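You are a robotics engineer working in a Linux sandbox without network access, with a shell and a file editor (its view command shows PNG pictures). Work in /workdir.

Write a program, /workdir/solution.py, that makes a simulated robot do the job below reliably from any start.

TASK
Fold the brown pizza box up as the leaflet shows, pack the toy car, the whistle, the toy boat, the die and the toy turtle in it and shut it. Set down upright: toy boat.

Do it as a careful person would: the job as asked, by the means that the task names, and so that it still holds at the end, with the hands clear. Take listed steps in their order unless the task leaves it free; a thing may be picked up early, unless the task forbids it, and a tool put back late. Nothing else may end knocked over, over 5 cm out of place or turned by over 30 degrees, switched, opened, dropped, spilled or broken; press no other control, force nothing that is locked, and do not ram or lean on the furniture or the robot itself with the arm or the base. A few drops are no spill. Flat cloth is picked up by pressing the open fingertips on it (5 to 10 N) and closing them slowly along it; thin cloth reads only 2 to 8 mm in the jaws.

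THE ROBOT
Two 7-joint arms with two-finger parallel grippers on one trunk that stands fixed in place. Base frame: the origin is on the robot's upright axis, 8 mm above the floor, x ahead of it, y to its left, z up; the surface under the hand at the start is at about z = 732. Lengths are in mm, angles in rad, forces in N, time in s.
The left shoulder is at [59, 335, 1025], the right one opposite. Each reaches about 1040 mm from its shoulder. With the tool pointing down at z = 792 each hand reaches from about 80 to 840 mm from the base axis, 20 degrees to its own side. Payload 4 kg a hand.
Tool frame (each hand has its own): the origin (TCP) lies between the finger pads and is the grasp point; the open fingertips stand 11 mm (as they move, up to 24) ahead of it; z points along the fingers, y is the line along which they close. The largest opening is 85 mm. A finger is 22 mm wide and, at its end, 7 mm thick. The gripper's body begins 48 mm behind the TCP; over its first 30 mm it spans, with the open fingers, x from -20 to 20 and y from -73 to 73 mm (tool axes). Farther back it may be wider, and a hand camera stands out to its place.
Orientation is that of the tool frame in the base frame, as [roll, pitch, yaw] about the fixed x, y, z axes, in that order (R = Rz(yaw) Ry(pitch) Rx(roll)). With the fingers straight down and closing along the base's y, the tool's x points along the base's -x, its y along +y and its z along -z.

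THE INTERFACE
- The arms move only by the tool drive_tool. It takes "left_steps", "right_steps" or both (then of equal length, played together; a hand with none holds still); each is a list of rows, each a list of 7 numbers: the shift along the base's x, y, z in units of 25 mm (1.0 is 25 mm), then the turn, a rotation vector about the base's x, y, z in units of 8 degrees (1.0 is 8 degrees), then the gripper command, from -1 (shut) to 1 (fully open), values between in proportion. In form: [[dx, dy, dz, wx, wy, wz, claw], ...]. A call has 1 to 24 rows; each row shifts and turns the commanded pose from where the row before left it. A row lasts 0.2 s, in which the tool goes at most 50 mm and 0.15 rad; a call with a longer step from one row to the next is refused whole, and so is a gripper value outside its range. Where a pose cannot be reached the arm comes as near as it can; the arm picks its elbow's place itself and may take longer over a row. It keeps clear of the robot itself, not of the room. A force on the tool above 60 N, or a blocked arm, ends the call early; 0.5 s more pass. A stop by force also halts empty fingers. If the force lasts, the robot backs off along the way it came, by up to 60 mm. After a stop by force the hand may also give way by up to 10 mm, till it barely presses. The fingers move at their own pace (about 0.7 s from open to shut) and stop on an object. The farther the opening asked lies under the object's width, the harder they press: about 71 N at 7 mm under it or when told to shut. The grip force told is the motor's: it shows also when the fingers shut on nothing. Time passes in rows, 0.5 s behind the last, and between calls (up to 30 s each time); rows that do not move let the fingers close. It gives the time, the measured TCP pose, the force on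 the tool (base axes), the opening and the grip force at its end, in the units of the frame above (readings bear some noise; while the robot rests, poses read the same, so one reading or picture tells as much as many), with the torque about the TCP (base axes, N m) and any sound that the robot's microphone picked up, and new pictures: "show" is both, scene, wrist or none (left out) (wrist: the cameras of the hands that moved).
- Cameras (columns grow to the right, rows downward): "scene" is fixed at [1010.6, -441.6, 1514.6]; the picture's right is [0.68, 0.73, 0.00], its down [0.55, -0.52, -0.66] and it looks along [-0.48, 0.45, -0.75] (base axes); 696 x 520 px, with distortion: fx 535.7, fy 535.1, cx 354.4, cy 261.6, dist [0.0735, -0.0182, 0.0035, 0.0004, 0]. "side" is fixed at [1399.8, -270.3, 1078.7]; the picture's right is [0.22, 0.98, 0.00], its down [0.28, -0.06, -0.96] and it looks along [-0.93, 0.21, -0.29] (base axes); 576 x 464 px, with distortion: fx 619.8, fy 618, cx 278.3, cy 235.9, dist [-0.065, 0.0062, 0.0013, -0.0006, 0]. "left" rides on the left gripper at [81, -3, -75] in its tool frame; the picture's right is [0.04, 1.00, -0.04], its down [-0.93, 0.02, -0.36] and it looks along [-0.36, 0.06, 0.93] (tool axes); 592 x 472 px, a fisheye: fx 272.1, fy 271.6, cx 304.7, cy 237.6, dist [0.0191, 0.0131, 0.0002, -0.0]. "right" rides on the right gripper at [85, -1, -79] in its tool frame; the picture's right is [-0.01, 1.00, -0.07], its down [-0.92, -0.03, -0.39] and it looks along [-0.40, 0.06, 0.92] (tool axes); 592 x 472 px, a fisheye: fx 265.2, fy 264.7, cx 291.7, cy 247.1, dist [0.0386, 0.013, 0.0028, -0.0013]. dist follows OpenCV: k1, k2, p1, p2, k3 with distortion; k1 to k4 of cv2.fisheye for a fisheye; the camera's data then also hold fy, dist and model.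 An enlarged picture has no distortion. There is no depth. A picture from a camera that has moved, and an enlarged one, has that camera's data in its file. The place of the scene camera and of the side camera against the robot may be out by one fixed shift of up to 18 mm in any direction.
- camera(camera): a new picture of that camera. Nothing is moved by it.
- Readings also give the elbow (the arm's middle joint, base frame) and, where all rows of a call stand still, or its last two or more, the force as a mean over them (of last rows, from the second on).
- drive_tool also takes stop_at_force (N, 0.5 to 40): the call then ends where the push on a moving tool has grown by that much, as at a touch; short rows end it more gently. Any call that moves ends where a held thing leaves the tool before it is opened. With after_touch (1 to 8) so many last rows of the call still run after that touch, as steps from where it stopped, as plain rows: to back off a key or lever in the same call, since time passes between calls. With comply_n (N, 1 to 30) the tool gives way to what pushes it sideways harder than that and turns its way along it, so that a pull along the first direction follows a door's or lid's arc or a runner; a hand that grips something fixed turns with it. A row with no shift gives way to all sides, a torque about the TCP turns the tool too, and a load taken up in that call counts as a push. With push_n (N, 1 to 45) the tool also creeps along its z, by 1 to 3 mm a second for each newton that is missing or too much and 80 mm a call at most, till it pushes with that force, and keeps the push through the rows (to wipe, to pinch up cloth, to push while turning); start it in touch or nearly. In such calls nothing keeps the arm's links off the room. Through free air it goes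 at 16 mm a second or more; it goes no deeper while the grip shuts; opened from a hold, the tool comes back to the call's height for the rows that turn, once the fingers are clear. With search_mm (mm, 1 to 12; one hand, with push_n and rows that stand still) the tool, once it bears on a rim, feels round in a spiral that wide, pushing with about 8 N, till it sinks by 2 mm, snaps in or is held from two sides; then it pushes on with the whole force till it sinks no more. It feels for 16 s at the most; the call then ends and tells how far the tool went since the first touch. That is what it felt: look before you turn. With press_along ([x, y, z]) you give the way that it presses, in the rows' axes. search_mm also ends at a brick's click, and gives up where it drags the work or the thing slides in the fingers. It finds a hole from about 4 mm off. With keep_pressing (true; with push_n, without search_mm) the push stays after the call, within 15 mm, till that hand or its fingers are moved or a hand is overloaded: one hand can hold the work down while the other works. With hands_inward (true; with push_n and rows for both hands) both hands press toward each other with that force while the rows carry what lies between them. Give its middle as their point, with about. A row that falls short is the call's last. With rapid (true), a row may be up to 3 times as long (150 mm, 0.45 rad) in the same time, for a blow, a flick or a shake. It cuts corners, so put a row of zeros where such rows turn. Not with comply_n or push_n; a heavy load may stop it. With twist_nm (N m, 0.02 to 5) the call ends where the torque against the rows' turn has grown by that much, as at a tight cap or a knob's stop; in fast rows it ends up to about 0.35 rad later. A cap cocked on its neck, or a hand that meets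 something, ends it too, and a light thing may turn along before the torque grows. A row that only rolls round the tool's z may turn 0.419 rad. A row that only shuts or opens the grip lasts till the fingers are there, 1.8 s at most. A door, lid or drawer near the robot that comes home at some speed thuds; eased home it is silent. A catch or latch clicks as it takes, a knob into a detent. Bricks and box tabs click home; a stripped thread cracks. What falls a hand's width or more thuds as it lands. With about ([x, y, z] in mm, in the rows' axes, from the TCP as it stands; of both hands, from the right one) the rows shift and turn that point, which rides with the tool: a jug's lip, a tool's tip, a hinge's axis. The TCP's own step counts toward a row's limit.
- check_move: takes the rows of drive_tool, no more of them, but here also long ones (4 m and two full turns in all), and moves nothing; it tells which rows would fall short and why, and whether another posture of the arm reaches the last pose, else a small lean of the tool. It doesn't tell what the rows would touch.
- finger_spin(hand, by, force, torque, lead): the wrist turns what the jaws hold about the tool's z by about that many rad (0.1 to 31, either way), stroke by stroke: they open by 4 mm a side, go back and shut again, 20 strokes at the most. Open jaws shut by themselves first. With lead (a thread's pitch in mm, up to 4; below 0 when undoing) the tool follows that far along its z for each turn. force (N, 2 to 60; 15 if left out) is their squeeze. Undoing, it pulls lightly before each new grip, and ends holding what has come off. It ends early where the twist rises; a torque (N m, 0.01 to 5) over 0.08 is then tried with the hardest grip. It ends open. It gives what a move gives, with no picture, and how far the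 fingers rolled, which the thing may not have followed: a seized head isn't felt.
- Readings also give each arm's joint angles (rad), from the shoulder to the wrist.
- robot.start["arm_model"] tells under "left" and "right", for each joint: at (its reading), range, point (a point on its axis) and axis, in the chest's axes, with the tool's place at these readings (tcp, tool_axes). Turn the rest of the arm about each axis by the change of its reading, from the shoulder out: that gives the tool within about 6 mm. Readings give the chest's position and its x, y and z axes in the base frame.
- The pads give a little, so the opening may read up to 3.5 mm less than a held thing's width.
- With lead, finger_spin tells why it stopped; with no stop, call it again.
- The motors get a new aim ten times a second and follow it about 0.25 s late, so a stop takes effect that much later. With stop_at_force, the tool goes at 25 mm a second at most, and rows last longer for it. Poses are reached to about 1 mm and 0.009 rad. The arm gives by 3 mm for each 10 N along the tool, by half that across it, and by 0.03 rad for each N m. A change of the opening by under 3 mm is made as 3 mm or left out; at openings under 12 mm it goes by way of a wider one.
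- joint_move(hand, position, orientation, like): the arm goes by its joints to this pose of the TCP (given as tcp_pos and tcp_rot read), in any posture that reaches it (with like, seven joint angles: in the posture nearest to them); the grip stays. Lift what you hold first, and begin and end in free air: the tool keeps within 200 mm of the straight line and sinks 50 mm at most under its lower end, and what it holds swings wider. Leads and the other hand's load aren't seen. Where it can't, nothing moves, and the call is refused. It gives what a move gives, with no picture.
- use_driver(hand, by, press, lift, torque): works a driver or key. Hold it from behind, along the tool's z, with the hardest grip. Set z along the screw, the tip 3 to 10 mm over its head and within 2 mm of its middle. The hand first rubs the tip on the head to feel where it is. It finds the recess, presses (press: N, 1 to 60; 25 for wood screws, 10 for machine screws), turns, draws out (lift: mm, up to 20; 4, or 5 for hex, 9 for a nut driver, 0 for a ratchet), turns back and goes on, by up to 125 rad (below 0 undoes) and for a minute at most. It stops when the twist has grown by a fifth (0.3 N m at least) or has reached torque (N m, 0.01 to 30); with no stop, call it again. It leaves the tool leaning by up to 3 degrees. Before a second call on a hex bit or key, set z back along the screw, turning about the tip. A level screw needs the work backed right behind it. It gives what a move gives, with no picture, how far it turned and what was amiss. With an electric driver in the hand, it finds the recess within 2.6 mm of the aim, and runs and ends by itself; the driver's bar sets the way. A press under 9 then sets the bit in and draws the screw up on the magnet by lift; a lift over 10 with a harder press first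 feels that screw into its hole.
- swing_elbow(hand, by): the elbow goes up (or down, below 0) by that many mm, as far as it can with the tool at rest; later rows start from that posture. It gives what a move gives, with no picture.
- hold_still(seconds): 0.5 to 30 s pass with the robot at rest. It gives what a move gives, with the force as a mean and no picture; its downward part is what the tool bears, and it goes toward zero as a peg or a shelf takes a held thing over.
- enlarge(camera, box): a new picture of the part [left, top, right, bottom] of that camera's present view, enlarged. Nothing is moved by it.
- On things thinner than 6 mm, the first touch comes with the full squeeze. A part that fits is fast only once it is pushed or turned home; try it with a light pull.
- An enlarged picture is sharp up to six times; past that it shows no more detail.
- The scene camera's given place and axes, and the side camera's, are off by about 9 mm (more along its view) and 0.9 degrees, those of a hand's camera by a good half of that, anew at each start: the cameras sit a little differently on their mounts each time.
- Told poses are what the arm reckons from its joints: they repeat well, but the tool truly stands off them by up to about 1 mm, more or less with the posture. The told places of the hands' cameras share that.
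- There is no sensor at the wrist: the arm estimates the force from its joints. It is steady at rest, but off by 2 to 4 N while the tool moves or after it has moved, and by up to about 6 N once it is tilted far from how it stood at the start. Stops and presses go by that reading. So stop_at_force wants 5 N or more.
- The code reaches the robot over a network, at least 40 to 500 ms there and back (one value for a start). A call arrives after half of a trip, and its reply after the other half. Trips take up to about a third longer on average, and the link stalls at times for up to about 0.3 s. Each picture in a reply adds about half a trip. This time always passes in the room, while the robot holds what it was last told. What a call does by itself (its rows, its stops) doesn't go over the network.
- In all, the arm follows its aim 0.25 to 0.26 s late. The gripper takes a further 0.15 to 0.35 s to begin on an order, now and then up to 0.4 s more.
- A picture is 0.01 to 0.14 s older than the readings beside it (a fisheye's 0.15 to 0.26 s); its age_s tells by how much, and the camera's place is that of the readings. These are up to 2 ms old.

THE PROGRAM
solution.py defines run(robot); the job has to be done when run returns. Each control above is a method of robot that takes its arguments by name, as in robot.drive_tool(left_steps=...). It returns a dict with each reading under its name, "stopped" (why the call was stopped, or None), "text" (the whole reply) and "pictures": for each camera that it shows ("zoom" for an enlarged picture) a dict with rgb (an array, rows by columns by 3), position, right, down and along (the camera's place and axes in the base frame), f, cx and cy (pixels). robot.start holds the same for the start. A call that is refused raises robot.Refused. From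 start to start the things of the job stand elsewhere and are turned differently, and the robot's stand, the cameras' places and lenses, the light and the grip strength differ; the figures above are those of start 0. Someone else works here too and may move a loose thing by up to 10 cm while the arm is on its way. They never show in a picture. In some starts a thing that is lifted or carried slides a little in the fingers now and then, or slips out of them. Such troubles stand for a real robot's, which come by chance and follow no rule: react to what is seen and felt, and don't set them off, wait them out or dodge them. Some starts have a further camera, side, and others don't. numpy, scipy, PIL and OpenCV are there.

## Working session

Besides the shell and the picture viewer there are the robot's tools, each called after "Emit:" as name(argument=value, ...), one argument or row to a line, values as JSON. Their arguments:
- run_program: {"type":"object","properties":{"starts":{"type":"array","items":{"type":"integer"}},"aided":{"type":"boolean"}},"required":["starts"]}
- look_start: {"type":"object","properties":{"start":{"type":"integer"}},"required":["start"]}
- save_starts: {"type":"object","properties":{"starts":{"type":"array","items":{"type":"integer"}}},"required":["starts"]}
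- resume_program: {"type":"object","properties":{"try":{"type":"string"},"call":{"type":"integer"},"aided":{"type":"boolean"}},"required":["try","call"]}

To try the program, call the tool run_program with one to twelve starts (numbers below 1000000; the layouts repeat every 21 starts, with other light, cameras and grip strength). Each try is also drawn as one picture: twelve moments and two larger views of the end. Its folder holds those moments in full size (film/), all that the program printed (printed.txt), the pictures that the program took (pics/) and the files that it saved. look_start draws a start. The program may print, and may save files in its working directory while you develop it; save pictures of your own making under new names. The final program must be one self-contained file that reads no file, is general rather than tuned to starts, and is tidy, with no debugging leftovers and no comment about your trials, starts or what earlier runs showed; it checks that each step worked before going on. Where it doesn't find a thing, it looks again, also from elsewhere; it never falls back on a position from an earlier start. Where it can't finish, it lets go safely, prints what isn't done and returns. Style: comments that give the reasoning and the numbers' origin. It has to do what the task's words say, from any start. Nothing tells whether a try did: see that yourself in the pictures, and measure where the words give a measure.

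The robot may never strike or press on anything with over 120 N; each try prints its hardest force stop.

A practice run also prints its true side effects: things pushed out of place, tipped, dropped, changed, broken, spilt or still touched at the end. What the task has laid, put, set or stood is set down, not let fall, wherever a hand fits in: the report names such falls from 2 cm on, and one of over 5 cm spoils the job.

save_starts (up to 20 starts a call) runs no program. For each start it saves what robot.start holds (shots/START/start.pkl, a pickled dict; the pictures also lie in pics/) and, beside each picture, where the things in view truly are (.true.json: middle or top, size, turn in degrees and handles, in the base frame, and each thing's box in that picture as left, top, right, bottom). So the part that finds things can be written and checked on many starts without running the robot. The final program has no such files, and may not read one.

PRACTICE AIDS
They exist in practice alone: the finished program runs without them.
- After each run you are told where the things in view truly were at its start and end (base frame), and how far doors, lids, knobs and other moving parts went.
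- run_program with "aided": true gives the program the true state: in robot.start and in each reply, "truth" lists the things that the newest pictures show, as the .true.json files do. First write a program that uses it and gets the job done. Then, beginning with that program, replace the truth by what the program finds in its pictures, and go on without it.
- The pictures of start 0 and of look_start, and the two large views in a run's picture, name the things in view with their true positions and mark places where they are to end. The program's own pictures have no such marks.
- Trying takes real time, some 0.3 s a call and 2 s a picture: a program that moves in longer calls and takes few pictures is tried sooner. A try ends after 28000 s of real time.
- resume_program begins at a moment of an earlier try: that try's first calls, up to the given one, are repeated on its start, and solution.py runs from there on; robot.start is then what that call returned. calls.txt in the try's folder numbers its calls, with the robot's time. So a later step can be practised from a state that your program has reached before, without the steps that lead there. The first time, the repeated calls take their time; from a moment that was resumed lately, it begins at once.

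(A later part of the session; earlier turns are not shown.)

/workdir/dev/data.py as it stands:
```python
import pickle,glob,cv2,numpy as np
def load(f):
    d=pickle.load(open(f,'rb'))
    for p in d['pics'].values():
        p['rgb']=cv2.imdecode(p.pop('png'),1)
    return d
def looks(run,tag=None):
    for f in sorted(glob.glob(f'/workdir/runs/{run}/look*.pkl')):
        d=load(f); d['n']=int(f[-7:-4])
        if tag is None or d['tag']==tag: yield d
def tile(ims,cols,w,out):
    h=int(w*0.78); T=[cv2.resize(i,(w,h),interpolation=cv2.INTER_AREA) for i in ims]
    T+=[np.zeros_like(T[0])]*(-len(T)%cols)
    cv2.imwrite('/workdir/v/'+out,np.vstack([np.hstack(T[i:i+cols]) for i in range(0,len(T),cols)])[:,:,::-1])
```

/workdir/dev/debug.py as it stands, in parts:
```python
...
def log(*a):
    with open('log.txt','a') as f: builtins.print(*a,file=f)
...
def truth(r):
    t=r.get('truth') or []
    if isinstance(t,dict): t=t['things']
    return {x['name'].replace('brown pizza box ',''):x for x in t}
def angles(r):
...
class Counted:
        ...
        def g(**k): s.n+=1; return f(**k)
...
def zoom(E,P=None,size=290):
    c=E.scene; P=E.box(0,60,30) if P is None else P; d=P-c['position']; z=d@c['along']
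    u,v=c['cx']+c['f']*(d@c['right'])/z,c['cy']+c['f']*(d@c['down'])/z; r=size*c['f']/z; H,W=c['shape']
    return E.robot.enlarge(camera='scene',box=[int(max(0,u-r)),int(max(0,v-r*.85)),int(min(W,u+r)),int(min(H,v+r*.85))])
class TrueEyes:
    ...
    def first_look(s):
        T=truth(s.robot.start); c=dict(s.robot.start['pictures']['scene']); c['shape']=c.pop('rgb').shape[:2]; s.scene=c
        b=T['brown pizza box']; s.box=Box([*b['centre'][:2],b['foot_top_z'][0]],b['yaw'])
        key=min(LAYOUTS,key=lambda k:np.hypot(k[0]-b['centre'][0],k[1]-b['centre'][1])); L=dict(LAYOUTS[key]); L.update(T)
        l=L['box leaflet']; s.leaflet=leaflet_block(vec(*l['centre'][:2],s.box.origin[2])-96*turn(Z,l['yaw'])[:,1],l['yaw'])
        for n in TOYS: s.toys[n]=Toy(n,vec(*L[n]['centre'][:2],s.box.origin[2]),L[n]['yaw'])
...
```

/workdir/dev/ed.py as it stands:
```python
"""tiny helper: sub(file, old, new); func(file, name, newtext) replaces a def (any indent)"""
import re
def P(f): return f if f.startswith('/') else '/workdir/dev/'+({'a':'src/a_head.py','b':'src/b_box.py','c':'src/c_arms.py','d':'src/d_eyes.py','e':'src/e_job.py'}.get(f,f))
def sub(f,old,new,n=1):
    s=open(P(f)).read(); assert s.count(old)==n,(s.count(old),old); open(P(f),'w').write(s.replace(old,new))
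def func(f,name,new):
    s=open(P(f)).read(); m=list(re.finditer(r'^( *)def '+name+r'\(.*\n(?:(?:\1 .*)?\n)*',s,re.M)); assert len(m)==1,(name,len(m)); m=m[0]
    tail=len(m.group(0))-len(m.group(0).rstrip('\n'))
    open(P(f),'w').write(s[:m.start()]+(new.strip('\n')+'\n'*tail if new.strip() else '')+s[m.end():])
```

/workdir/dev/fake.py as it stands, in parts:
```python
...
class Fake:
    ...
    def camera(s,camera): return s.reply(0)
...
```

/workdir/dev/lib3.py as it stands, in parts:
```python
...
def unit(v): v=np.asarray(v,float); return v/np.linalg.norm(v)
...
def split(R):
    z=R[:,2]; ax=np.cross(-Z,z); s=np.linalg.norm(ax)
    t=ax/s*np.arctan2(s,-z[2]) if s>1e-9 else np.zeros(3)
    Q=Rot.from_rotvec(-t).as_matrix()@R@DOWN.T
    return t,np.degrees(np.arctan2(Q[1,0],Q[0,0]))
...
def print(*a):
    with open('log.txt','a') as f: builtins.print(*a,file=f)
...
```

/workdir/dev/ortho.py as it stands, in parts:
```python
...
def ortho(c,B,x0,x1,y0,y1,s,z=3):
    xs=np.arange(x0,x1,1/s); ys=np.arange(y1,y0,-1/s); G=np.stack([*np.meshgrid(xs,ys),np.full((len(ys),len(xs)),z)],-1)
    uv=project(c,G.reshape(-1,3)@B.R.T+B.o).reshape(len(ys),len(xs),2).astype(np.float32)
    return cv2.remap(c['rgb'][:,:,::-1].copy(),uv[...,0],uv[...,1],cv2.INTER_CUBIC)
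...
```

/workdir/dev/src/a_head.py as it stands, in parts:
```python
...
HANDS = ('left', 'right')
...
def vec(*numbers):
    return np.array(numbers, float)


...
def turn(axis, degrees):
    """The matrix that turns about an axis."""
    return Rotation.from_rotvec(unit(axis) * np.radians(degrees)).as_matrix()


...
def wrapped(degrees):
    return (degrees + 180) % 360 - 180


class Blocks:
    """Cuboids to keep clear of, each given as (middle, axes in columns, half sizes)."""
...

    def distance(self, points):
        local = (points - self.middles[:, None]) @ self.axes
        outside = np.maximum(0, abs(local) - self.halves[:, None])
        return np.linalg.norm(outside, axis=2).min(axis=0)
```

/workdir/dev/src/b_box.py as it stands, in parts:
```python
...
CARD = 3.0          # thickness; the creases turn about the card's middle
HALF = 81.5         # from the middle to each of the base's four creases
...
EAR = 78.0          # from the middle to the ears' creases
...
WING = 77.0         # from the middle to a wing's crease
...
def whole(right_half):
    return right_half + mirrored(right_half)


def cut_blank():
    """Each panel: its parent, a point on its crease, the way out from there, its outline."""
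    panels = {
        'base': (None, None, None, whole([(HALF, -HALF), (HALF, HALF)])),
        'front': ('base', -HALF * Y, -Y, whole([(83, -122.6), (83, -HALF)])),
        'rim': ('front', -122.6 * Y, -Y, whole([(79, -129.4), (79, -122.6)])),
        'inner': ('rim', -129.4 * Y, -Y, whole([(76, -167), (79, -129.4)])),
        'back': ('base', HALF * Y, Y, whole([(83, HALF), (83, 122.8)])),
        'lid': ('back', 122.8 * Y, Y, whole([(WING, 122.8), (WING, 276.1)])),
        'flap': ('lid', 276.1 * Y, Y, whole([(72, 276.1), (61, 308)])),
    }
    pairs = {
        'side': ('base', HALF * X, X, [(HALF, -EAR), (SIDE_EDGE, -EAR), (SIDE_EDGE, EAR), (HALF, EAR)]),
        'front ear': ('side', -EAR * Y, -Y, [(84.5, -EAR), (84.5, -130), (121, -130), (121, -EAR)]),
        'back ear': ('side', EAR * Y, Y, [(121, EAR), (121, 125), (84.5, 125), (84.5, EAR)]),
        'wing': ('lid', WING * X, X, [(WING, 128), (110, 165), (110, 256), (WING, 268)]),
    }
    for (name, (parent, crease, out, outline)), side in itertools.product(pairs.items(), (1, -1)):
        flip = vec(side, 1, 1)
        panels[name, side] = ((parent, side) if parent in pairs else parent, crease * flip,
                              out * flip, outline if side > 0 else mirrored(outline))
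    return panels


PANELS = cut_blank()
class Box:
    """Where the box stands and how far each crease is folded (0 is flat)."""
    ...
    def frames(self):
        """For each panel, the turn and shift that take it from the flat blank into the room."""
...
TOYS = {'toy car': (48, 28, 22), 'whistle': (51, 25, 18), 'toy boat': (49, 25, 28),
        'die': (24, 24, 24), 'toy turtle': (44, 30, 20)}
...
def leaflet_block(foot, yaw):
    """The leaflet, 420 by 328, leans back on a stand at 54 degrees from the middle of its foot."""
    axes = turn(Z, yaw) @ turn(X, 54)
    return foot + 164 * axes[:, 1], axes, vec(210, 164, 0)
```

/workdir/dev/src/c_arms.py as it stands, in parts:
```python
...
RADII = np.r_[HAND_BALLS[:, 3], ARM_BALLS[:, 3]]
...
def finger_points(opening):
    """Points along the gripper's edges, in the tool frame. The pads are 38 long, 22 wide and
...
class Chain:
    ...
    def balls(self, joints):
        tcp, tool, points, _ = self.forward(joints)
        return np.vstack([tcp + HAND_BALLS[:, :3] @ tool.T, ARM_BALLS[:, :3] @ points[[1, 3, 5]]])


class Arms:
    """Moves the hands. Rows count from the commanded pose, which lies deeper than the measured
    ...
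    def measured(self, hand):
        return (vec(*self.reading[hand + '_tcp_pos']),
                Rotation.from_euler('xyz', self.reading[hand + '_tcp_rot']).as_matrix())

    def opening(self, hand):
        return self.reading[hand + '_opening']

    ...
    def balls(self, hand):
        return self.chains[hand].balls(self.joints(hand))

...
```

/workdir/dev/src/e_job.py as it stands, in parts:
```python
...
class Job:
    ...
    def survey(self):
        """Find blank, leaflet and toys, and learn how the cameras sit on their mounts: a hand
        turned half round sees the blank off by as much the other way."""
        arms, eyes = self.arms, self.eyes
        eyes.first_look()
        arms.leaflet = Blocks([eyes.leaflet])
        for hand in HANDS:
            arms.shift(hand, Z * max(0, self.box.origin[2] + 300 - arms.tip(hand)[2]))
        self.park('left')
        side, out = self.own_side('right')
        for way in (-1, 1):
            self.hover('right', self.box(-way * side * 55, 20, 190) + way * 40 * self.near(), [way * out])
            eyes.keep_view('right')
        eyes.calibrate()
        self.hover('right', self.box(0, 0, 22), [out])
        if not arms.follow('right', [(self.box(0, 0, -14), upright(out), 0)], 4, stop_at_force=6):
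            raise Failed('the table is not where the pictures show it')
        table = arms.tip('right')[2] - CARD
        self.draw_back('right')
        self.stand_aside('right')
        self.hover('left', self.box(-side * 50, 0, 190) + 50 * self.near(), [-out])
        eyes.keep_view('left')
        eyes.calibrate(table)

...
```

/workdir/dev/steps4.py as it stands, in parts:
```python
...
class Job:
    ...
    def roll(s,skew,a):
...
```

```bash
cd /workdir && cat > dev/src/d_eyes.py <<'E'
# ---------------------------------------------------------------------------------------
# The eyes.

def outline_samples(outline, spacing=6):
    """Points along an outline that runs anticlockwise, and its direction at each."""
    points, ways = [], []
    for a, b in zip(outline, outline[1:] + outline[:1]):
        a, b = vec(*a, CARD / 2), vec(*b, CARD / 2)
        count = int(np.linalg.norm(b - a) / spacing)
        points += [a + (b - a) * (k + 0.5) / count for k in range(count)]
        ways += [unit(b - a)] * count
    return np.array(points), np.array(ways)


SAMPLES = {name: outline_samples(panel[3]) for name, panel in PANELS.items()}
OWNERS = np.repeat(np.arange(len(PANELS)), [len(points) for points, _ in SAMPLES.values()])


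def box_edges(frames, eye):
    """The outlines of those faces that look towards the eye: points, and directions that run
    anticlockwise as seen from there."""
    points, ways = [], []
    for name, (axes, shift) in frames.items():
        facing = np.sign((eye - shift) @ axes[:, 2] - CARD / 2)
        points.append((SAMPLES[name][0] + facing * CARD / 2 * Z) @ axes.T + shift)
        ways.append(facing * SAMPLES[name][1] @ axes.T)
    return np.vstack(points), np.vstack(ways)


class Picture:
    """A picture with its camera. The camera's mount holds how far it truly sits off its told
    place: a shift and a rotation vector in degrees, both in its own axes."""

    def __init__(self, camera, data, arms, mounts):
        self.camera, self.data, self.mounts = camera, data, mounts
        # In logarithms, an edge is as strong in the shade as in the light.
        self.logs = cv2.GaussianBlur(np.log(data['rgb'].astype(np.float32) + 20), (0, 0), 0.8)
        self.robot = np.zeros(self.logs.shape[:2], np.uint8)
        for hand in HANDS:
            self.mask_arm(arms, hand)
        dx, dy = (cv2.Sobel(self.logs, cv2.CV_32F, *order, scale=1 / 8) for order in ((1, 0), (0, 1)))
        strength = (dx * dx + dy * dy).sum(axis=2, keepdims=True) + 0.06 ** 2
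        self.grain = np.dstack([(dx * dx - dy * dy).sum(axis=2), 2 * (dx * dy).sum(axis=2)]) / strength

    def mask_arm(self, arms, hand):
        tcp, axes = arms.measured(hand)
        fingers = finger_points(arms.opening(hand) + 0.2)
        parts = [tcp + fingers[(fingers[:, 1] * side > 0) & (abs(fingers[:, 2] - z) < 20)] @ axes.T
                 for side in (1, -1) for z in (10, -15, -40, -65)]
        if hand != self.camera:
            ball = np.array([unit(vec(*way)) for way in itertools.product((-1, 0, 1), repeat=3) if any(way)])
            parts += [middle + 1.15 * radius * ball for middle, radius in zip(arms.balls(hand), RADII)]
        for part in parts:
            if (part.mean(axis=0) - self.eye) @ self.data['along'] > 0:
                hull = cv2.convexHull(np.clip(self.project(part), -3000, 3000).astype(np.int32))
                cv2.fillConvexPoly(self.robot, hull, 1)

    def place(self):
        told = np.stack([self.data[axis] for axis in ('right', 'down', 'along')], axis=1)
        mount = self.mounts[self.camera]
        return (self.data['position'] + told @ mount[:3],
                told @ Rotation.from_rotvec(np.radians(mount[3:])).as_matrix())

    @property
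    def eye(self):
        return self.place()[0]

    def project(self, points):
        eye, axes = self.place()
        data, (x, y, z) = self.data, np.moveaxis((points - eye) @ axes, -1, 0)
        if data.get('model') == 'fisheye':
            radius = np.hypot(x, y) + 1e-9
            angle = np.arctan2(radius, z)
            x, y = np.array([x, y]) * angle * np.polyval([*data['dist'][::-1], 1], angle ** 2) / radius
        else:
            x, y = np.clip(np.array([x, y]) / np.maximum(z, 1), -1.2, 1.2)
            k1, k2, p1, p2, k3 = data.get('dist', np.zeros(5))
            r2 = x * x + y * y
            swell = np.polyval([k3, k2, k1, 1], r2) + 2 * (p1 * y + p2 * x)
            x, y = x * swell + p2 * r2, y * swell + p1 * r2
        return np.stack([data['f'] * x + data['cx'], data.get('fy', data['f']) * y + data['cy']], axis=-1)

    def edges(self, points, ways):
        """The pixels of outline points, and the way out of their face there."""
        pixels = self.project(points)
        along = self.project(points + ways) - pixels
        return pixels, along[..., ::-1] * (-1, 1) / (np.linalg.norm(along, axis=-1, keepdims=True) + 1e-9)

    @staticmethod
    def sample(image, pixels, outside=0):
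        return cv2.remap(image, pixels.astype(np.float32), None, cv2.INTER_LINEAR, borderValue=outside)

    def shows(self, box):
        """Which of the box's outline points are edges in plain sight. A flat crease is no edge."""
        eye, blocks = self.eye, Blocks(box.blocks())
        points, ways = box_edges(box.frames(), eye)
        normals = blocks.axes[OWNERS, :, 2]
        normals = normals * np.sign(((eye - points) * normals).sum(axis=1, keepdims=True))
        beyond = points - CARD / 2 * normals + 4 * np.cross(ways, normals)
        others = np.arange(len(PANELS))[:, None] != OWNERS
        joined = (abs(blocks.local(beyond)) < blocks.halves[:, None]).all(axis=2)
        start, end = blocks.local(points), blocks.local(eye[None])
        part = start[..., 2:] / (start - end)[..., 2:]
        hidden = (part[..., 0] > 0) & (abs(start + part * (end - start)) < blocks.halves[:, None]).all(axis=2)
        behind_robot = self.sample(self.robot, self.project(points)[None], outside=1)[0] > 0
        return ~((joined | hidden) & others).any(axis=0) & ~behind_robot

    def nearest_edges(self, pixels, normals, reach):
        """How many pixels out along each normal the picture's edge lies, and how sure that is.
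        Card is mostly lighter than what lies beyond it: the table, or its own dark flutes."""
        offsets = np.linspace(-reach, reach, 33)
        places = pixels[:, None] + normals[:, None] * offsets[:, None]
        fall = (self.sample(self.logs, places - normals[:, None] / 2)
                - self.sample(self.logs, places + normals[:, None] / 2))
        strength = np.linalg.norm(fall, axis=2) * np.where(fall.sum(axis=2) > 0, 1, 0.4)
        peak = (strength > np.roll(strength, 1, axis=1)) & (strength >= np.roll(strength, -1, axis=1))
        peak[:, [0, -1]] = False
        sure = peak * strength ** 2 / (strength ** 2 + 0.08 ** 2)
        best = np.argmax(sure * np.exp(-(offsets / reach) ** 2), axis=1)
        return offsets[best], sure[np.arange(len(best)), best]


E
cd dev && python3 - <<'E'
from ed import *
sub('a','''    def distance(self, points):
        local = (points - self.middles[:, None]) @ self.axes
        outside = np.maximum(0, abs(local) - self.halves[:, None])
''','''    def local(self, points):
        return (points - self.middles[:, None]) @ self.axes

    def distance(self, points):
        outside = np.maximum(0, abs(self.local(points)) - self.halves[:, None])
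''')
E
cat >> data.py <<'E'
import json
def source(files='abcd'):
    ns={}
    for f in sorted(glob.glob('/workdir/dev/src/*.py')):
        if f.split('/')[-1][0] in files: exec(compile(open(f).read(),f,'exec'),ns)
    return ns
def start(i):
    import os
    f=f'/workdir/shots/{i}/start.pkl'; s=pickle.load(open(f,'rb')); T={}
    for c in s['pictures']: T.update({t['name']:t for t in json.load(open(f'/workdir/shots/{i}/pics/000_{c}.true.json'))['things']})
    s['T']=T; return s
class Stub:
    def __init__(s,st): s.start=st
np.set_printoptions(precision=1,suppress=True,linewidth=200)
E
cat > t1.py <<'E'
from data import *
globals().update(source())
out=[]
for run,i in (('033_start2',2),('034_start0',0),('034_start14',14),('034_start12',12)):
    st=start(i); arms=Arms(Stub(st)); mounts={c:np.zeros(6) for c in ('left','right','scene','side')}
    pics=[Picture(c,st['pictures'][c],arms,mounts) for c in ('scene','right','left')]
    for d in looks(run,'view'):
        arms.reading=d['reading']; (c,p),=d['pics'].items(); pics.append(Picture(c,p,arms,mounts))
    b=st['T']['brown pizza box']; p0=np.r_[b['centre'][:2],b['foot_top_z'][0],b['yaw'],np.zeros(18)]
    sig=np.r_[50,50,0.3,10,[3,3,3,.35,.35,.35]*2,[10,10,12,.6,.6,.6]]
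    def setp(p):
        for k,c in enumerate(('left','right','scene')): mounts[c]=p[4+6*k:10+6*k]
        return Box(p[:3],p[3])
    p=p0.copy()
    for reach in (16,12,8,6,4,3,2,2):
        box=setp(p); M=[]
        for P in pics:
            v=P.shows(box); pts,w=box_edges(box.frames(),P.eye); px,n=P.edges(pts[v],w[v])
            if v.sum()==0: continue
            o,s=P.nearest_edges(px,n,reach); M.append((P,v,px+n*o[:,None],n,s/(1+(2*o/reach)**2)))
        def res(p):
            F=setp(p).frames()
            return np.concatenate([((P.project(box_edges(F,P.eye)[0][v])-t)*n).sum(1)*s for P,v,t,n,s in M]+[(p-p0)/sig*reach])
        r=res(p); J=np.stack([(res(p+0.01*e)-r)/0.01 for e in np.eye(len(p))],1); p=p-np.linalg.lstsq(J,r,rcond=None)[0]
    print(run,(p-p0).round(2),r.std(),[m[1].sum() for m in M]); box=setp(p)
    P=pics[3]; g=np.stack(np.meshgrid(np.arange(-185,325,.4),np.arange(-135,135,.4)),-1)
    W=box.origin+g[...,1:]*box.x+g[...,:1]*box.y+3*Z
    out.append(cv2.remap(P.data['rgb'],P.project(W).astype(np.float32),None,cv2.INTER_CUBIC).astype(float))
    P=pics[4]; out.append(cv2.remap(P.data['rgb'],P.project(W).astype(np.float32),None,cv2.INTER_CUBIC).astype(float))
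im=np.mean(out,0); im=np.clip((im+im[::-1])/2*1.2,0,255).astype(np.uint8); np.save('/tmp/ortho.npy',im)
for n,(pts,_) in SAMPLES.items():
    for q in pts: cv2.circle(im,(round((q[1]+185)/.4),round((q[0]+135)/.4)),1,(0,0,255),-1)
cv2.imwrite('../v/m1.png',im[:,:,::-1])
E
OMP_NUM_THREADS=1 python3 t1.py
```

```text
033_start2 [ 0.6 -0.6 -0.  -0.1 -0.6  2.7  4.8 -0.1 -0.  -0.2  2.  -1.9 -7.   0.5  0.3  0.2  2.3 -0.4 -0.1 -0.  -0.3  0.3] 0.30674832319690837 [np.int64(235), np.int64(235), np.int64(235), np.int64(235), np.int64(235), np.int64(225)]
034_start0 [-0.8  0.5  0.  -0.4 -0.4  1.5  4.5  0.1 -0.1 -0.1 -2.4 -2.8 -1.5  0.4 -0.1 -0.3 -7.7 -4.8 21.8  0.4 -0.2  0.4] 0.3149847238560656 [np.int64(235), np.int64(211), np.int64(189), np.int64(235), np.int64(235), np.int64(226)]
034_start14 [-0.5  0.7  0.1 -0.  -2.3 -3.   1.9  0.5 -0.5  0.4 -0.1 -4.   8.3 -0.   0.2  0.2 -1.3 -4.8 -9.8 -0.2  0.1  0.6] 0.34000000772370237 [np.int64(235), np.int64(223), np.int64(191), np.int64(235), np.int64(235), np.int64(214)]
034_start12 [-0.8  0.5 -0.   0.   3.5  1.2 -0.4 -0.3  0.  -0.1 -4.1 -2.2 -1.8 -0.1 -0.2  0.5 -4.  -1.8 -5.3  0.5 -0.1 -0.3] 0.2918576521040536 [np.int64(235), np.int64(220), np.int64(206), np.int64(235), np.int64(235), np.int64(235)]
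```

View /workdir/v/m1.png

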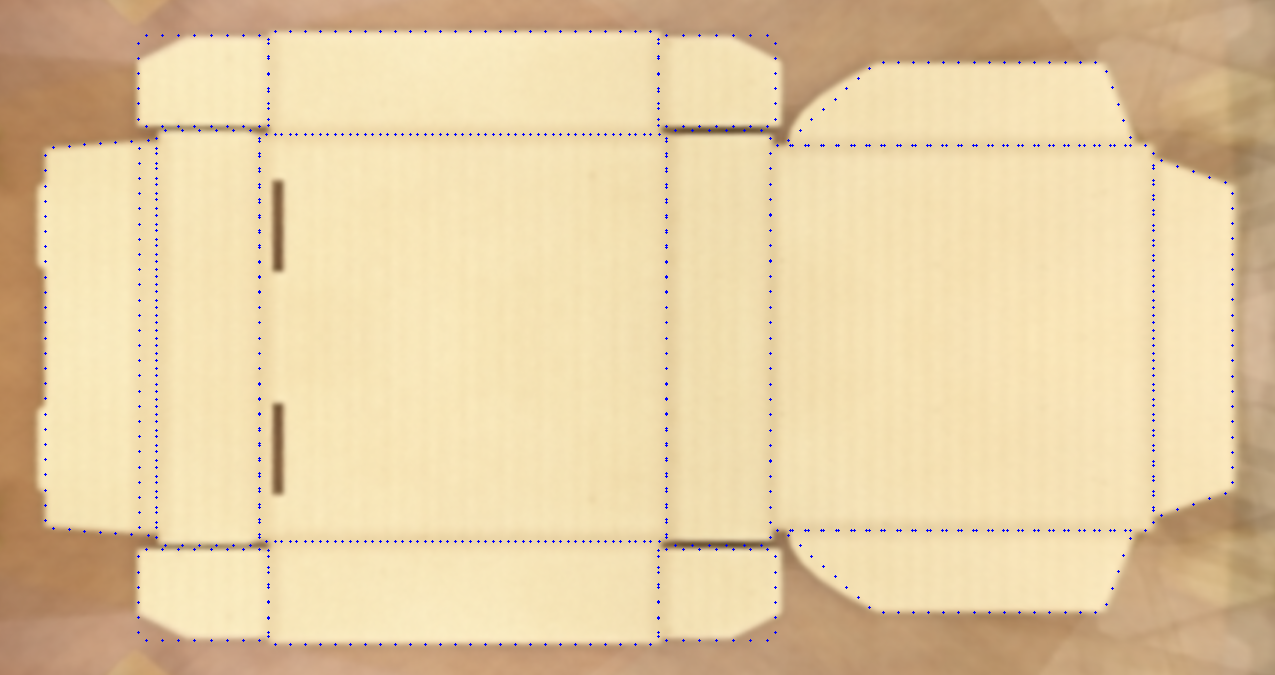

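```bash
cd /workdir && python3 - <<'E'
import numpy as np
from scipy.ndimage import map_coordinates,gaussian_filter1d
im=np.load('/tmp/ortho.npy').astype(float)/1.2; L=np.log(im+20).sum(2)
def edge(p,d,r=6):
    t=np.arange(-r,r,0.05); v=0
    for s in (-.8,-.4,0,.4,.8):
        x=p[0]+d[0]*t+s*d[1]; y=p[1]+d[1]*t+s*d[0]; v=v+map_coordinates(L,[(x+135)/.4-.5,(y+185)/.4],order=1)
    g=gaussian_filter1d(v,8,order=1); k=g[10:-10].argmin()+10; return round(p[0]+d[0]*t[k],1),round(p[1]+d[1]*t[k],1)
def show(n,l): print(n,[tuple(map(float,e)) for e in l])
show('side',[edge((122,y),(1,0)) for y in (-60,0,60)])
show('fear x',[edge((118,y),(1,0),10) for y in (-85,-100,-106,-112,-118,-126)])
show('bear x',[edge((118,y),(1,0),10) for y in (85,100,106,112,118,124)])
show('ear ends',[edge((100,-130),(0,-1)),edge((100,126),(0,1))])
show('ear inner',[edge((85,-100),(-1,0),3),edge((85,100),(-1,0),3),edge((85,-127),(-1,0),3)])
show('front/back wall',[edge((82,-100),(1,0),3),edge((82,100),(1,0),3)])
show('inner',[edge((78,y),(1,0),4) for y in (-126,-133,-145,-163)]); show('inner end',[edge((x,-168),(0,-1)) for x in (0,20,26,28,30,45,60,62,64,70)])
show('wing',[edge((x,145),(0,-1),22) for x in (80,84,88,92,96,100,104,108)]); show('wing',[edge((110,y),(1,0)) for y in (170,200,250)]); show('wing',[edge((x,262),(0,1),10) for x in (81,95,107)])
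show('flap',[edge((68,y),(1,0),12) for y in (272,281,292,305)]+[edge((0,308),(0,1))])
show('slot',[edge((45,-77),(0,1),3),edge((45,-71),(0,-1),3),edge((26,-74),(1,0),3),edge((64,-74),(-1,0),3)])
E
```

```text
side [(122.5, -60.0), (122.5, 0.0), (122.6, 60.0)]
fear x [(120.5, -85.0), (120.8, -100.0), (120.5, -106.0), (119.8, -112.0), (116.9, -118.0), (112.8, -126.0)]
bear x [(120.4, 85.0), (120.7, 100.0), (120.5, 106.0), (118.4, 112.0), (115.4, 118.0), (112.2, 124.0)]
ear ends [(100.0, -130.4), (100.0, 127.6)]
ear inner [(84.8, -100.0), (84.1, 100.0), (84.4, -127.0)]
front/back wall [(82.6, -100.0), (81.6, 100.0)]
inner [(78.7, -126.0), (78.3, -133.0), (77.5, -145.0), (76.2, -163.0)]
inner end [(0.0, -167.6), (20.0, -167.4), (26.0, -167.6), (28.0, -169.2), (30.0, -170.3), (45.0, -170.5), (60.0, -170.2), (62.0, -168.0), (64.0, -167.4), (70.0, -167.4)]
wing [(80.0, 130.1), (84.0, 131.2), (88.0, 133.7), (92.0, 137.0), (96.0, 141.7), (100.0, 147.8), (104.0, 154.0), (108.0, 162.0)]
wing [(109.9, 170.0), (109.7, 200.0), (109.8, 250.0)]
wing [(81.0, 268.3), (95.0, 262.7), (107.0, 257.7)]
flap [(77.8, 272.0), (70.7, 281.0), (66.7, 292.0), (62.0, 305.0), (0.0, 308.5)]
slot [(45.0, -75.9), (45.0, -72.2), (26.7, -74.0), (62.5, -74.0)]
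```

```bash
cd /workdir/dev && python3 - <<'E'
from ed import *
sub('b',"whole([(79, -129.4), (79, -122.6)])","whole([(78.5, -129.4), (78.5, -122.6)])")
sub('b',"whole([(76, -167), (79, -129.4)])),","whole([(28, -167.4), (29, -170.4), (61, -170.4), (62, -167.4),\n                                                (76, -167.4), (78.5, -129.4)])),")
sub('b',"whole([(83, HALF), (83, 122.8)])","whole([(HALF, HALF), (HALF, 122.8)])")
sub('b',"(61, 308)]","(61, 308.4)]")
sub('b',"[(84.5, -EAR), (84.5, -130), (121, -130), (121, -EAR)]),","[(84.5, -EAR), (84.5, -130.4), (110.5, -130.4),\n                                             (120.6, -110.4), (120.6, -EAR)]),")
sub('b',"[(121, EAR), (121, 125), (84.5, 125), (84.5, EAR)]),","[(120.6, EAR), (120.6, 107.6), (110.5, 127.6),\n                                          (84.5, 127.6), (84.5, EAR)]),")
sub('b',"[(WING, 128), (110, 165), (110, 256), (WING, 268)]),","[(WING, 129.5), (84, 131), (92, 137), (100, 147.5),\n                                      (110, 166), (110, 256.5), (WING, 270)]),")
sub('d','''    def nearest_edges(''','''    def match(self, points, ways, blur=0):
        """For each outline point, how well the picture's grain runs along it: 1 on a clear edge,
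        0 on average elsewhere. A blur (mm) lets edges count that lie about so far off."""
        pixels, normals = self.edges(points, ways)
        if blur not in self.grains:
            width = blur * self.data['f'] / np.linalg.norm(points.mean(axis=(0, 1)) - self.eye)
            self.grains[blur] = cv2.GaussianBlur(self.grains[0], (0, 0), width) * np.hypot(1, 0.6 * width)
        grain, (x, y) = self.sample(self.grains[blur], pixels), np.moveaxis(normals, -1, 0)
        return grain[..., 0] * (x * x - y * y) + grain[..., 1] * 2 * x * y

    def nearest_edges(''')
sub('d','''        self.grain = np.dstack([(dx * dx - dy * dy).sum(axis=2), 2 * (dx * dy).sum(axis=2)]) / strength
''','''        grain = np.dstack([(dx * dx - dy * dy).sum(axis=2), 2 * (dx * dy).sum(axis=2)]) / strength
        self.grains = {0: grain * (self.robot[..., None] == 0)}
''')
E
cat >> src/d_eyes.py <<'E'
def search(sights, middle, reach, step, turns):
    """Try outlines at every shift within reach and every turn about their middle. The sights
    are (picture, points, ways). Gives the best shift and turn."""
    steps = np.arange(-reach, reach + 1, step)
    shifts = np.array(list(itertools.product(steps, steps, [0])), float)
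    scores = []
    for spin in turns:
        about = turn(Z, spin).T
        scores.append(sum(picture.match((points - middle) @ about + middle + shifts[:, None],
                                        ways @ about, step / 2).sum(axis=1) for picture, points, ways in sights))
    best_turn, best_shift = np.unravel_index(np.argmax(scores), np.shape(scores))
    return shifts[best_shift], turns[best_turn]


E
cat > t2.py <<'E'
from data import *
import time
globals().update(source())
def one(i):
    st=start(i); arms=Arms(Stub(st)); mounts={c:np.zeros(6) for c in ('left','right','scene','side')}; b=st['T']['brown pizza box']; out=f'{i} '
    pics={c:Picture(c,st['pictures'][c],arms,mounts) for c in ('scene','right','left','side')}
    for c,P in pics.items():
        t=time.time(); box=Box(vec(560,-80,738),0); keep=P.robot; P0=pics['scene']; k=P0.robot; P0.robot=k*0; v=P0.shows(box); P0.robot=k
        pts,w=box_edges(box.frames(),P.eye); sh,sp=search([(P,pts[v][::3],w[v][::3])],box.origin,264,12,np.arange(-180,180,4))
        out+=f"| {c[:2]} {(box.origin+sh-b['centre'])[:2].round()} {wrapped(sp-b['yaw']):.0f} "
    l=st['T'].get('box leaflet')
    foot=vec(*b['centre'][:2],738)+240*Y; mid,ax,half=leaflet_block(foot,0); pts,w=outline_samples([(210,0),(210,328),(-210,328),(-210,0)],15)
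    sh,sp=search([(P,foot+pts@ax.T,w@ax.T) for P in pics.values()],foot,192,16,np.arange(-24,25,3))
    if l: out+=f"| leaflet {(leaflet_block(foot+sh,sp)[0]-l['centre'])[:2].round()} {sp-l['yaw']:.0f}"
    return out
from multiprocessing import Pool
with Pool(2) as p:
    for t in p.imap(one,range(40)): print(t)
E
time OMP_NUM_THREADS=1 python3 t2.py
```

```text
0 | sc [29. -6.] -2 | ri [5. 6.] -2 | le [-7.  6.] -2 | si [-295.  -18.] -94 | leaflet [ 7. -9.] -1
1 | sc [-2. 16.] -1 | ri [-2.  4.] -1 | le [-2.  4.] -1 | si [-14.  16.] -1 | leaflet [-4. -5.] -3
2 | sc [8. 1.] 1 | ri [8. 1.] 1 | le [-4.  1.] 1 | si [-220. -251.] -91 | leaflet [  2. -15.] 2
3 | sc [-28.   0.] 1 | ri [-4.  0.] 1 | le [  8. -12.] 1 | si [-4. 12.] 1 | leaflet [ 7. -3.] 0
4 | sc [3. 3.] 1 | ri [3. 3.] 1 | le [-9.  3.] 1 | si [3. 3.] 1 | leaflet [ 1. -4.] -2
5 | sc [-16.  -9.] 0 | ri [116. 351.] -12 | le [-4.  3.] 0 | si [ 32. -21.] 0 | leaflet [ 5. -1.] -2
6 | sc [19. 24.] 0 | ri [ -5. -12.] 0 | le [ -5. -12.] 0 | si [31.  0.] 0 | leaflet [11. -3.] 1
7 | sc [24.  2.] -1 | ri [  0. -10.] -1 | le [-12. -10.] -1 | si [24.  2.] -1 | leaflet [ 4. -6.] 0
8 | sc [16. 10.] 2 | ri [16. -2.] 2 | le [ 4. -2.] 2 | si [28. -2.] 2 | leaflet [ 5. -4.] -2
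9 | sc [12. 11.] 0 | ri [ 0. -1.] 0 | le [  0. -13.] 0 | si [-12. -13.] 0 | leaflet [  9. -20.] -3
10 | sc [7. 0.] 1 | ri [-5.  0.] 1 | le [-5. 12.] 1 | si [ 19. -24.] 1 | leaflet [ -2. -14.] 1
11 | sc [-5. 16.] -2 | ri [-101.  328.] 166 | le [7. 4.] -2 | si [7. 4.] -2 | leaflet [-11.  11.] 1
12 | sc [18.  6.] 1 | ri [-6.  6.] 1 | le [-6. -6.] 1 | si [-102.  330.] 141 | leaflet [ 10. -18.] -2
13 | sc [16.  7.] -2 | ri [4. 7.] -2 | le [ 4. -5.] 2 | si [-8. -5.] -2 | leaflet [ 14. -12.] -1
14 | sc [ 9. -4.] -1 | ri [  9. 116.] -141 | le [9. 8.] -1 | si [-39.  -4.] -1 | leaflet [-8. -8.] 0
15 | sc [ 7. -9.] -2 | ri [-5.  3.] -2 | le [-17.  -9.] -2 | si [-17.  -9.] -2 | leaflet [-4. -9.] 1
16 | sc [ 5. 10.] 2 | ri [ -7. 130.] 174 | le [-19. 106.] 174 | si [-235.  154.] -170 | leaflet [18.  5.] -3
17 | sc [ 17. -14.] 1 | ri [125. 358.] 13 | le [269. 142.] -175 | si [  5. -26.] 1 
18 | sc [ 1. 10.] 1 | ri [-11.  -2.] 1 | le [ 1. 10.] 1 | si [25. -2.] 1 | leaflet [ 2. -5.] -2
19 | sc [-14.   5.] -1 | ri [10.  5.] -1 | le [-2. -7.] -1 | si [22. -7.] -1 | leaflet [  0. -18.] 1
20 | sc [12. -7.] 0 | ri [-60.  77.] -20 | le [0. 5.] 0 | si [ 36. -19.] 0 | leaflet [  3. -14.] -1
21 | sc [-7. -6.] -2 | ri [5. 6.] -2 | le [-7. -6.] -2 | si [-283. -210.] 78 | leaflet [-9. -9.] -1
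22 | sc [ 22. -20.] -1 | ri [ 22. 124.] -169 | le [238.  64.] -169 | si [ -2. 124.] -161 | leaflet [-4. -5.] -3
23 | sc [  8. -23.] 1 | ri [8. 1.] 1 | le [-4. 13.] 1 | si [-28. -11.] 1 | leaflet [  7. -14.] -1
24 | sc [-16. -12.] 1 | ri [ 92. 108.] -171 | le [-4.  0.] 1 | si [ -4. -12.] 1 
25 | sc [39.  3.] 1 | ri [3. 3.] 1 | le [-9. -9.] 1 | si [15.  3.] 1 | leaflet [ 1. -4.] -2
26 | sc [ 20. -21.] 0 | ri [-4.  3.] 0 | le [ 32. 363.] -8 | si [20. -9.] 0 | leaflet [  5. -17.] -2
27 | sc [-17.   0.] 0 | ri [ 7. 12.] 0 | le [-5.  0.] 0 | si [-5. 12.] 0 | leaflet [-5. -3.] 1
28 | sc [ 0. 14.] -1 | ri [0. 2.] -1 | le [0. 2.] -1 | si [ 12. -10.] -1 | leaflet [-12.  -6.] 0
29 | sc [28. -2.] 2 | ri [ 4. -2.] -2 | le [ 4. -2.] 2 | si [-8. -2.] 2 | leaflet [ -0. -20.] 1
30 | sc [24. -1.] 0 | ri [ 0. -1.] 0 | le [ 0. -1.] 0 | si [ 48. -37.] 0 | leaflet [ 4. -4.] 0
31 | sc [19. 23.] 1 | ri [-5. -1.] 1 | le [-5. -1.] 1 | si [ 7. 11.] 1 | leaflet [-2.  3.] 1
32 | sc [ -5. -20.] -2 | ri [-5.  4.] 2 | le [-17. 316.] 166 | si [ 19. -32.] -2 | leaflet [-11.  -5.] 1
33 | sc [ 6. -6.] 1 | ri [-6. -6.] 1 | le [-6. -6.] 1 | si [-126.  318.] 145 | leaflet [-11. -18.] 1
34 | sc [ 16. -17.] 2 | ri [100. 151.] 154 | le [ 4. -5.] 2 | si [-8.  7.] 2 | leaflet [ -2. -12.] -1
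35 | sc [ 9. -4.] -1 | ri [-15.  -4.] -1 | le [-3. -4.] -1 | si [ 9. -4.] -1 | leaflet [ 8. -8.] 0
36 | sc [-17.   3.] -2 | ri [-5.  3.] -2 | le [-5. -9.] -2 | si [19. -9.] 2 | leaflet [-4. -9.] 1
37 | sc [5. 9.] -2 | ri [ 5. -3.] -2 | le [ -7. -15.] -2 | si [-7. -3.] 2 | leaflet [  2. -11.] -3
38 | sc [17. -2.] 1 | ri [-91. 358.] 9 | le [ 5. 10.] 1 | si [ 17. -14.] 1 
39 | sc [13. -2.] 1 | ri [ 1. -2.] 1 | le [ 1. -2.] 1 | si [13. 10.] 1 | leaflet [13. -5.] 1
real	1m49.920s
user	2m58.898s
sys	0m39.049s
```

```bash
cd /workdir/dev && cat > t3.py <<'E'
from data import *
globals().update(source())
rows=[]
for i in range(40):
    st=start(i); row=[]
    for c in ('scene','left'):
        T={t['name']:t for t in json.load(open(f'/workdir/shots/{i}/pics/000_{c}.true.json'))['things']}; im=st['pictures'][c]['rgb']
        for n in TOYS:
            if n in T:
                l,t,r,b=T[n]['box']; s=int(max(r-l,b-t)*1.5); row.append(cv2.resize(cv2.getRectSubPix(im,(s,s),((l+r)/2,(t+b)/2)),(64,64),interpolation=cv2.INTER_CUBIC))
            else: row.append(np.zeros((64,64,3),np.uint8))
    rows.append(np.hstack(row))
cv2.imwrite('../v/m1.png',np.hstack([np.vstack(rows[:20]),np.vstack(rows[20:])])[:,:,::-1])
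E
python3 t3.py
```

```text
Traceback (most recent call last):
  File "/workdir/dev/t3.py", line 10, in <module>
    l,t,r,b=T[n]['box']; s=int(max(r-l,b-t)*1.5); row.append(cv2.resize(cv2.getRectSubPix(im,(s,s),((l+r)/2,(t+b)/2)),(64,64),interpolation=cv2.INTER_CUBIC))
            ~~~~^^^^^^^
KeyError: 'box'
```

View /workdir/v/m1.png

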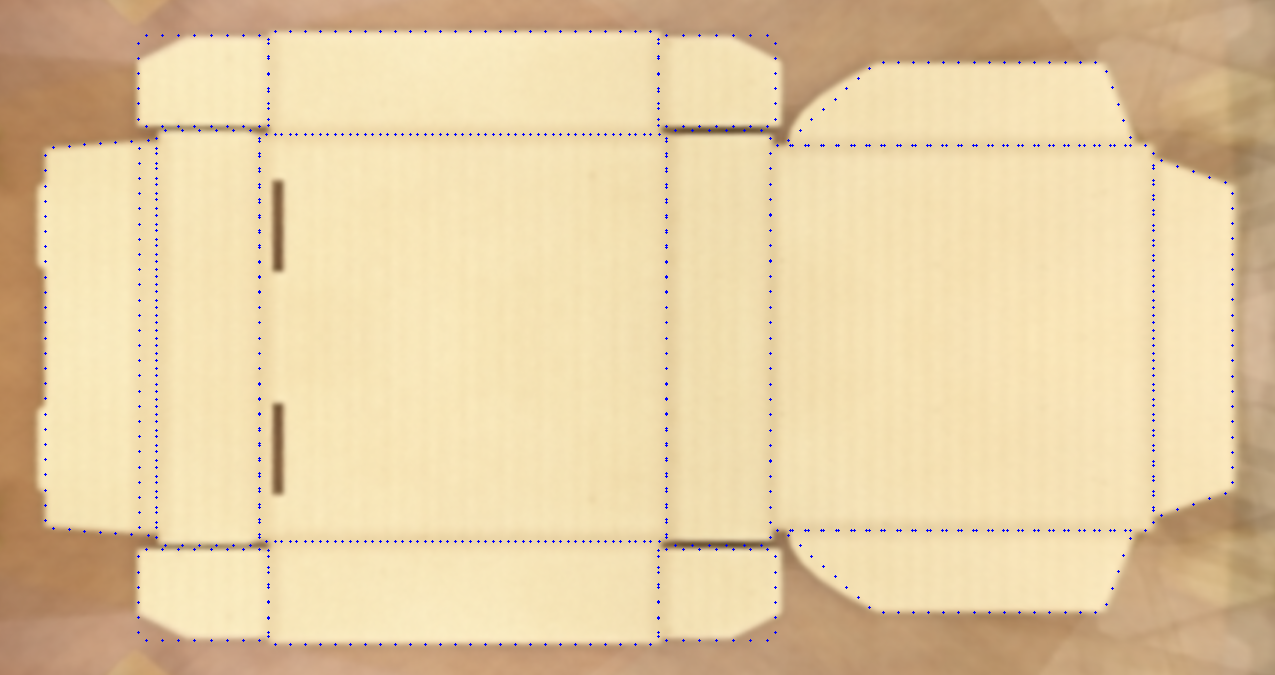

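```bash
cd /workdir/dev && rm ../v/m1.png && sed -i "s/if n in T:/if 'box' in T.get(n,{}):/" t3.py && python3 t3.py
```

```text
(no output)
```

View /workdir/v/m1.png

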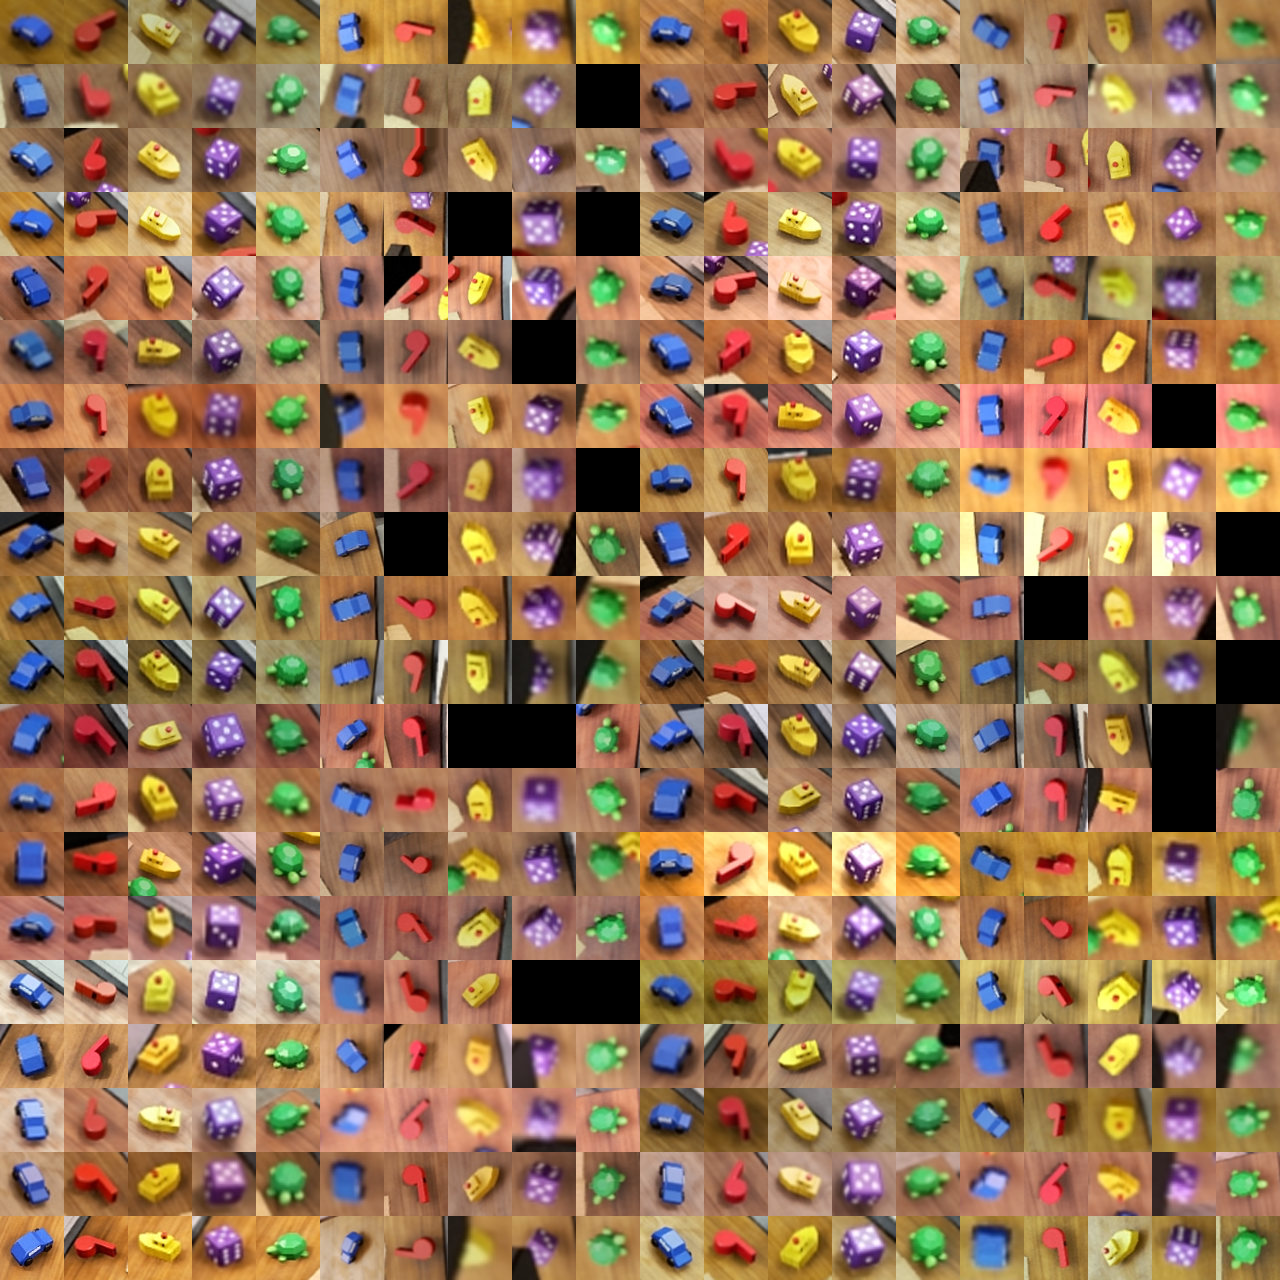

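```bash
cd /workdir/dev && cat > t3.py <<'E'
from data import *
globals().update(source())
import matplotlib; matplotlib.use('Agg'); import matplotlib.pyplot as plt
E
python3 t3.py; cat > t3.py <<'E'
from data import *
globals().update(source())
ims=[]
for run,i in (('033_start2',2),('034_start0',0),('034_start14',14)):
    st=start(i); arms=Arms(Stub(st)); mounts={c:np.zeros(6) for c in ('left','right','scene','side')}
    L=[d for d in looks(run,'toys') if 'scene' not in d['pics']]
    for n,d in zip(TOYS,L[::2]):
        arms.reading=d['reading']; (c,p),=d['pics'].items(); P=Picture(c,p,arms,mounts)
        im=p['rgb'].copy(); u=P.project(vec(*d['truth'][n]['centre'])); 
        cv2.drawContours(im,cv2.findContours(P.robot,cv2.RETR_LIST,cv2.CHAIN_APPROX_NONE)[0],-1,(0,255,255),1)
        im[:240,:240]=cv2.resize(cv2.getRectSubPix(p['rgb'],(100,100),tuple(map(float,u))),(240,240),interpolation=cv2.INTER_CUBIC)
        ims.append(im)
tile([ims[5*(k%3)+k//3] for k in range(15)],3,440,'m1.png')
E
python3 t3.py
```

```text
Traceback (most recent call last):
  File "/workdir/dev/t3.py", line 3, in <module>
    import matplotlib; matplotlib.use('Agg'); import matplotlib.pyplot as plt
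    ^^^^^^^^^^^^^^^^^
ModuleNotFoundError: No module named 'matplotlib'
```

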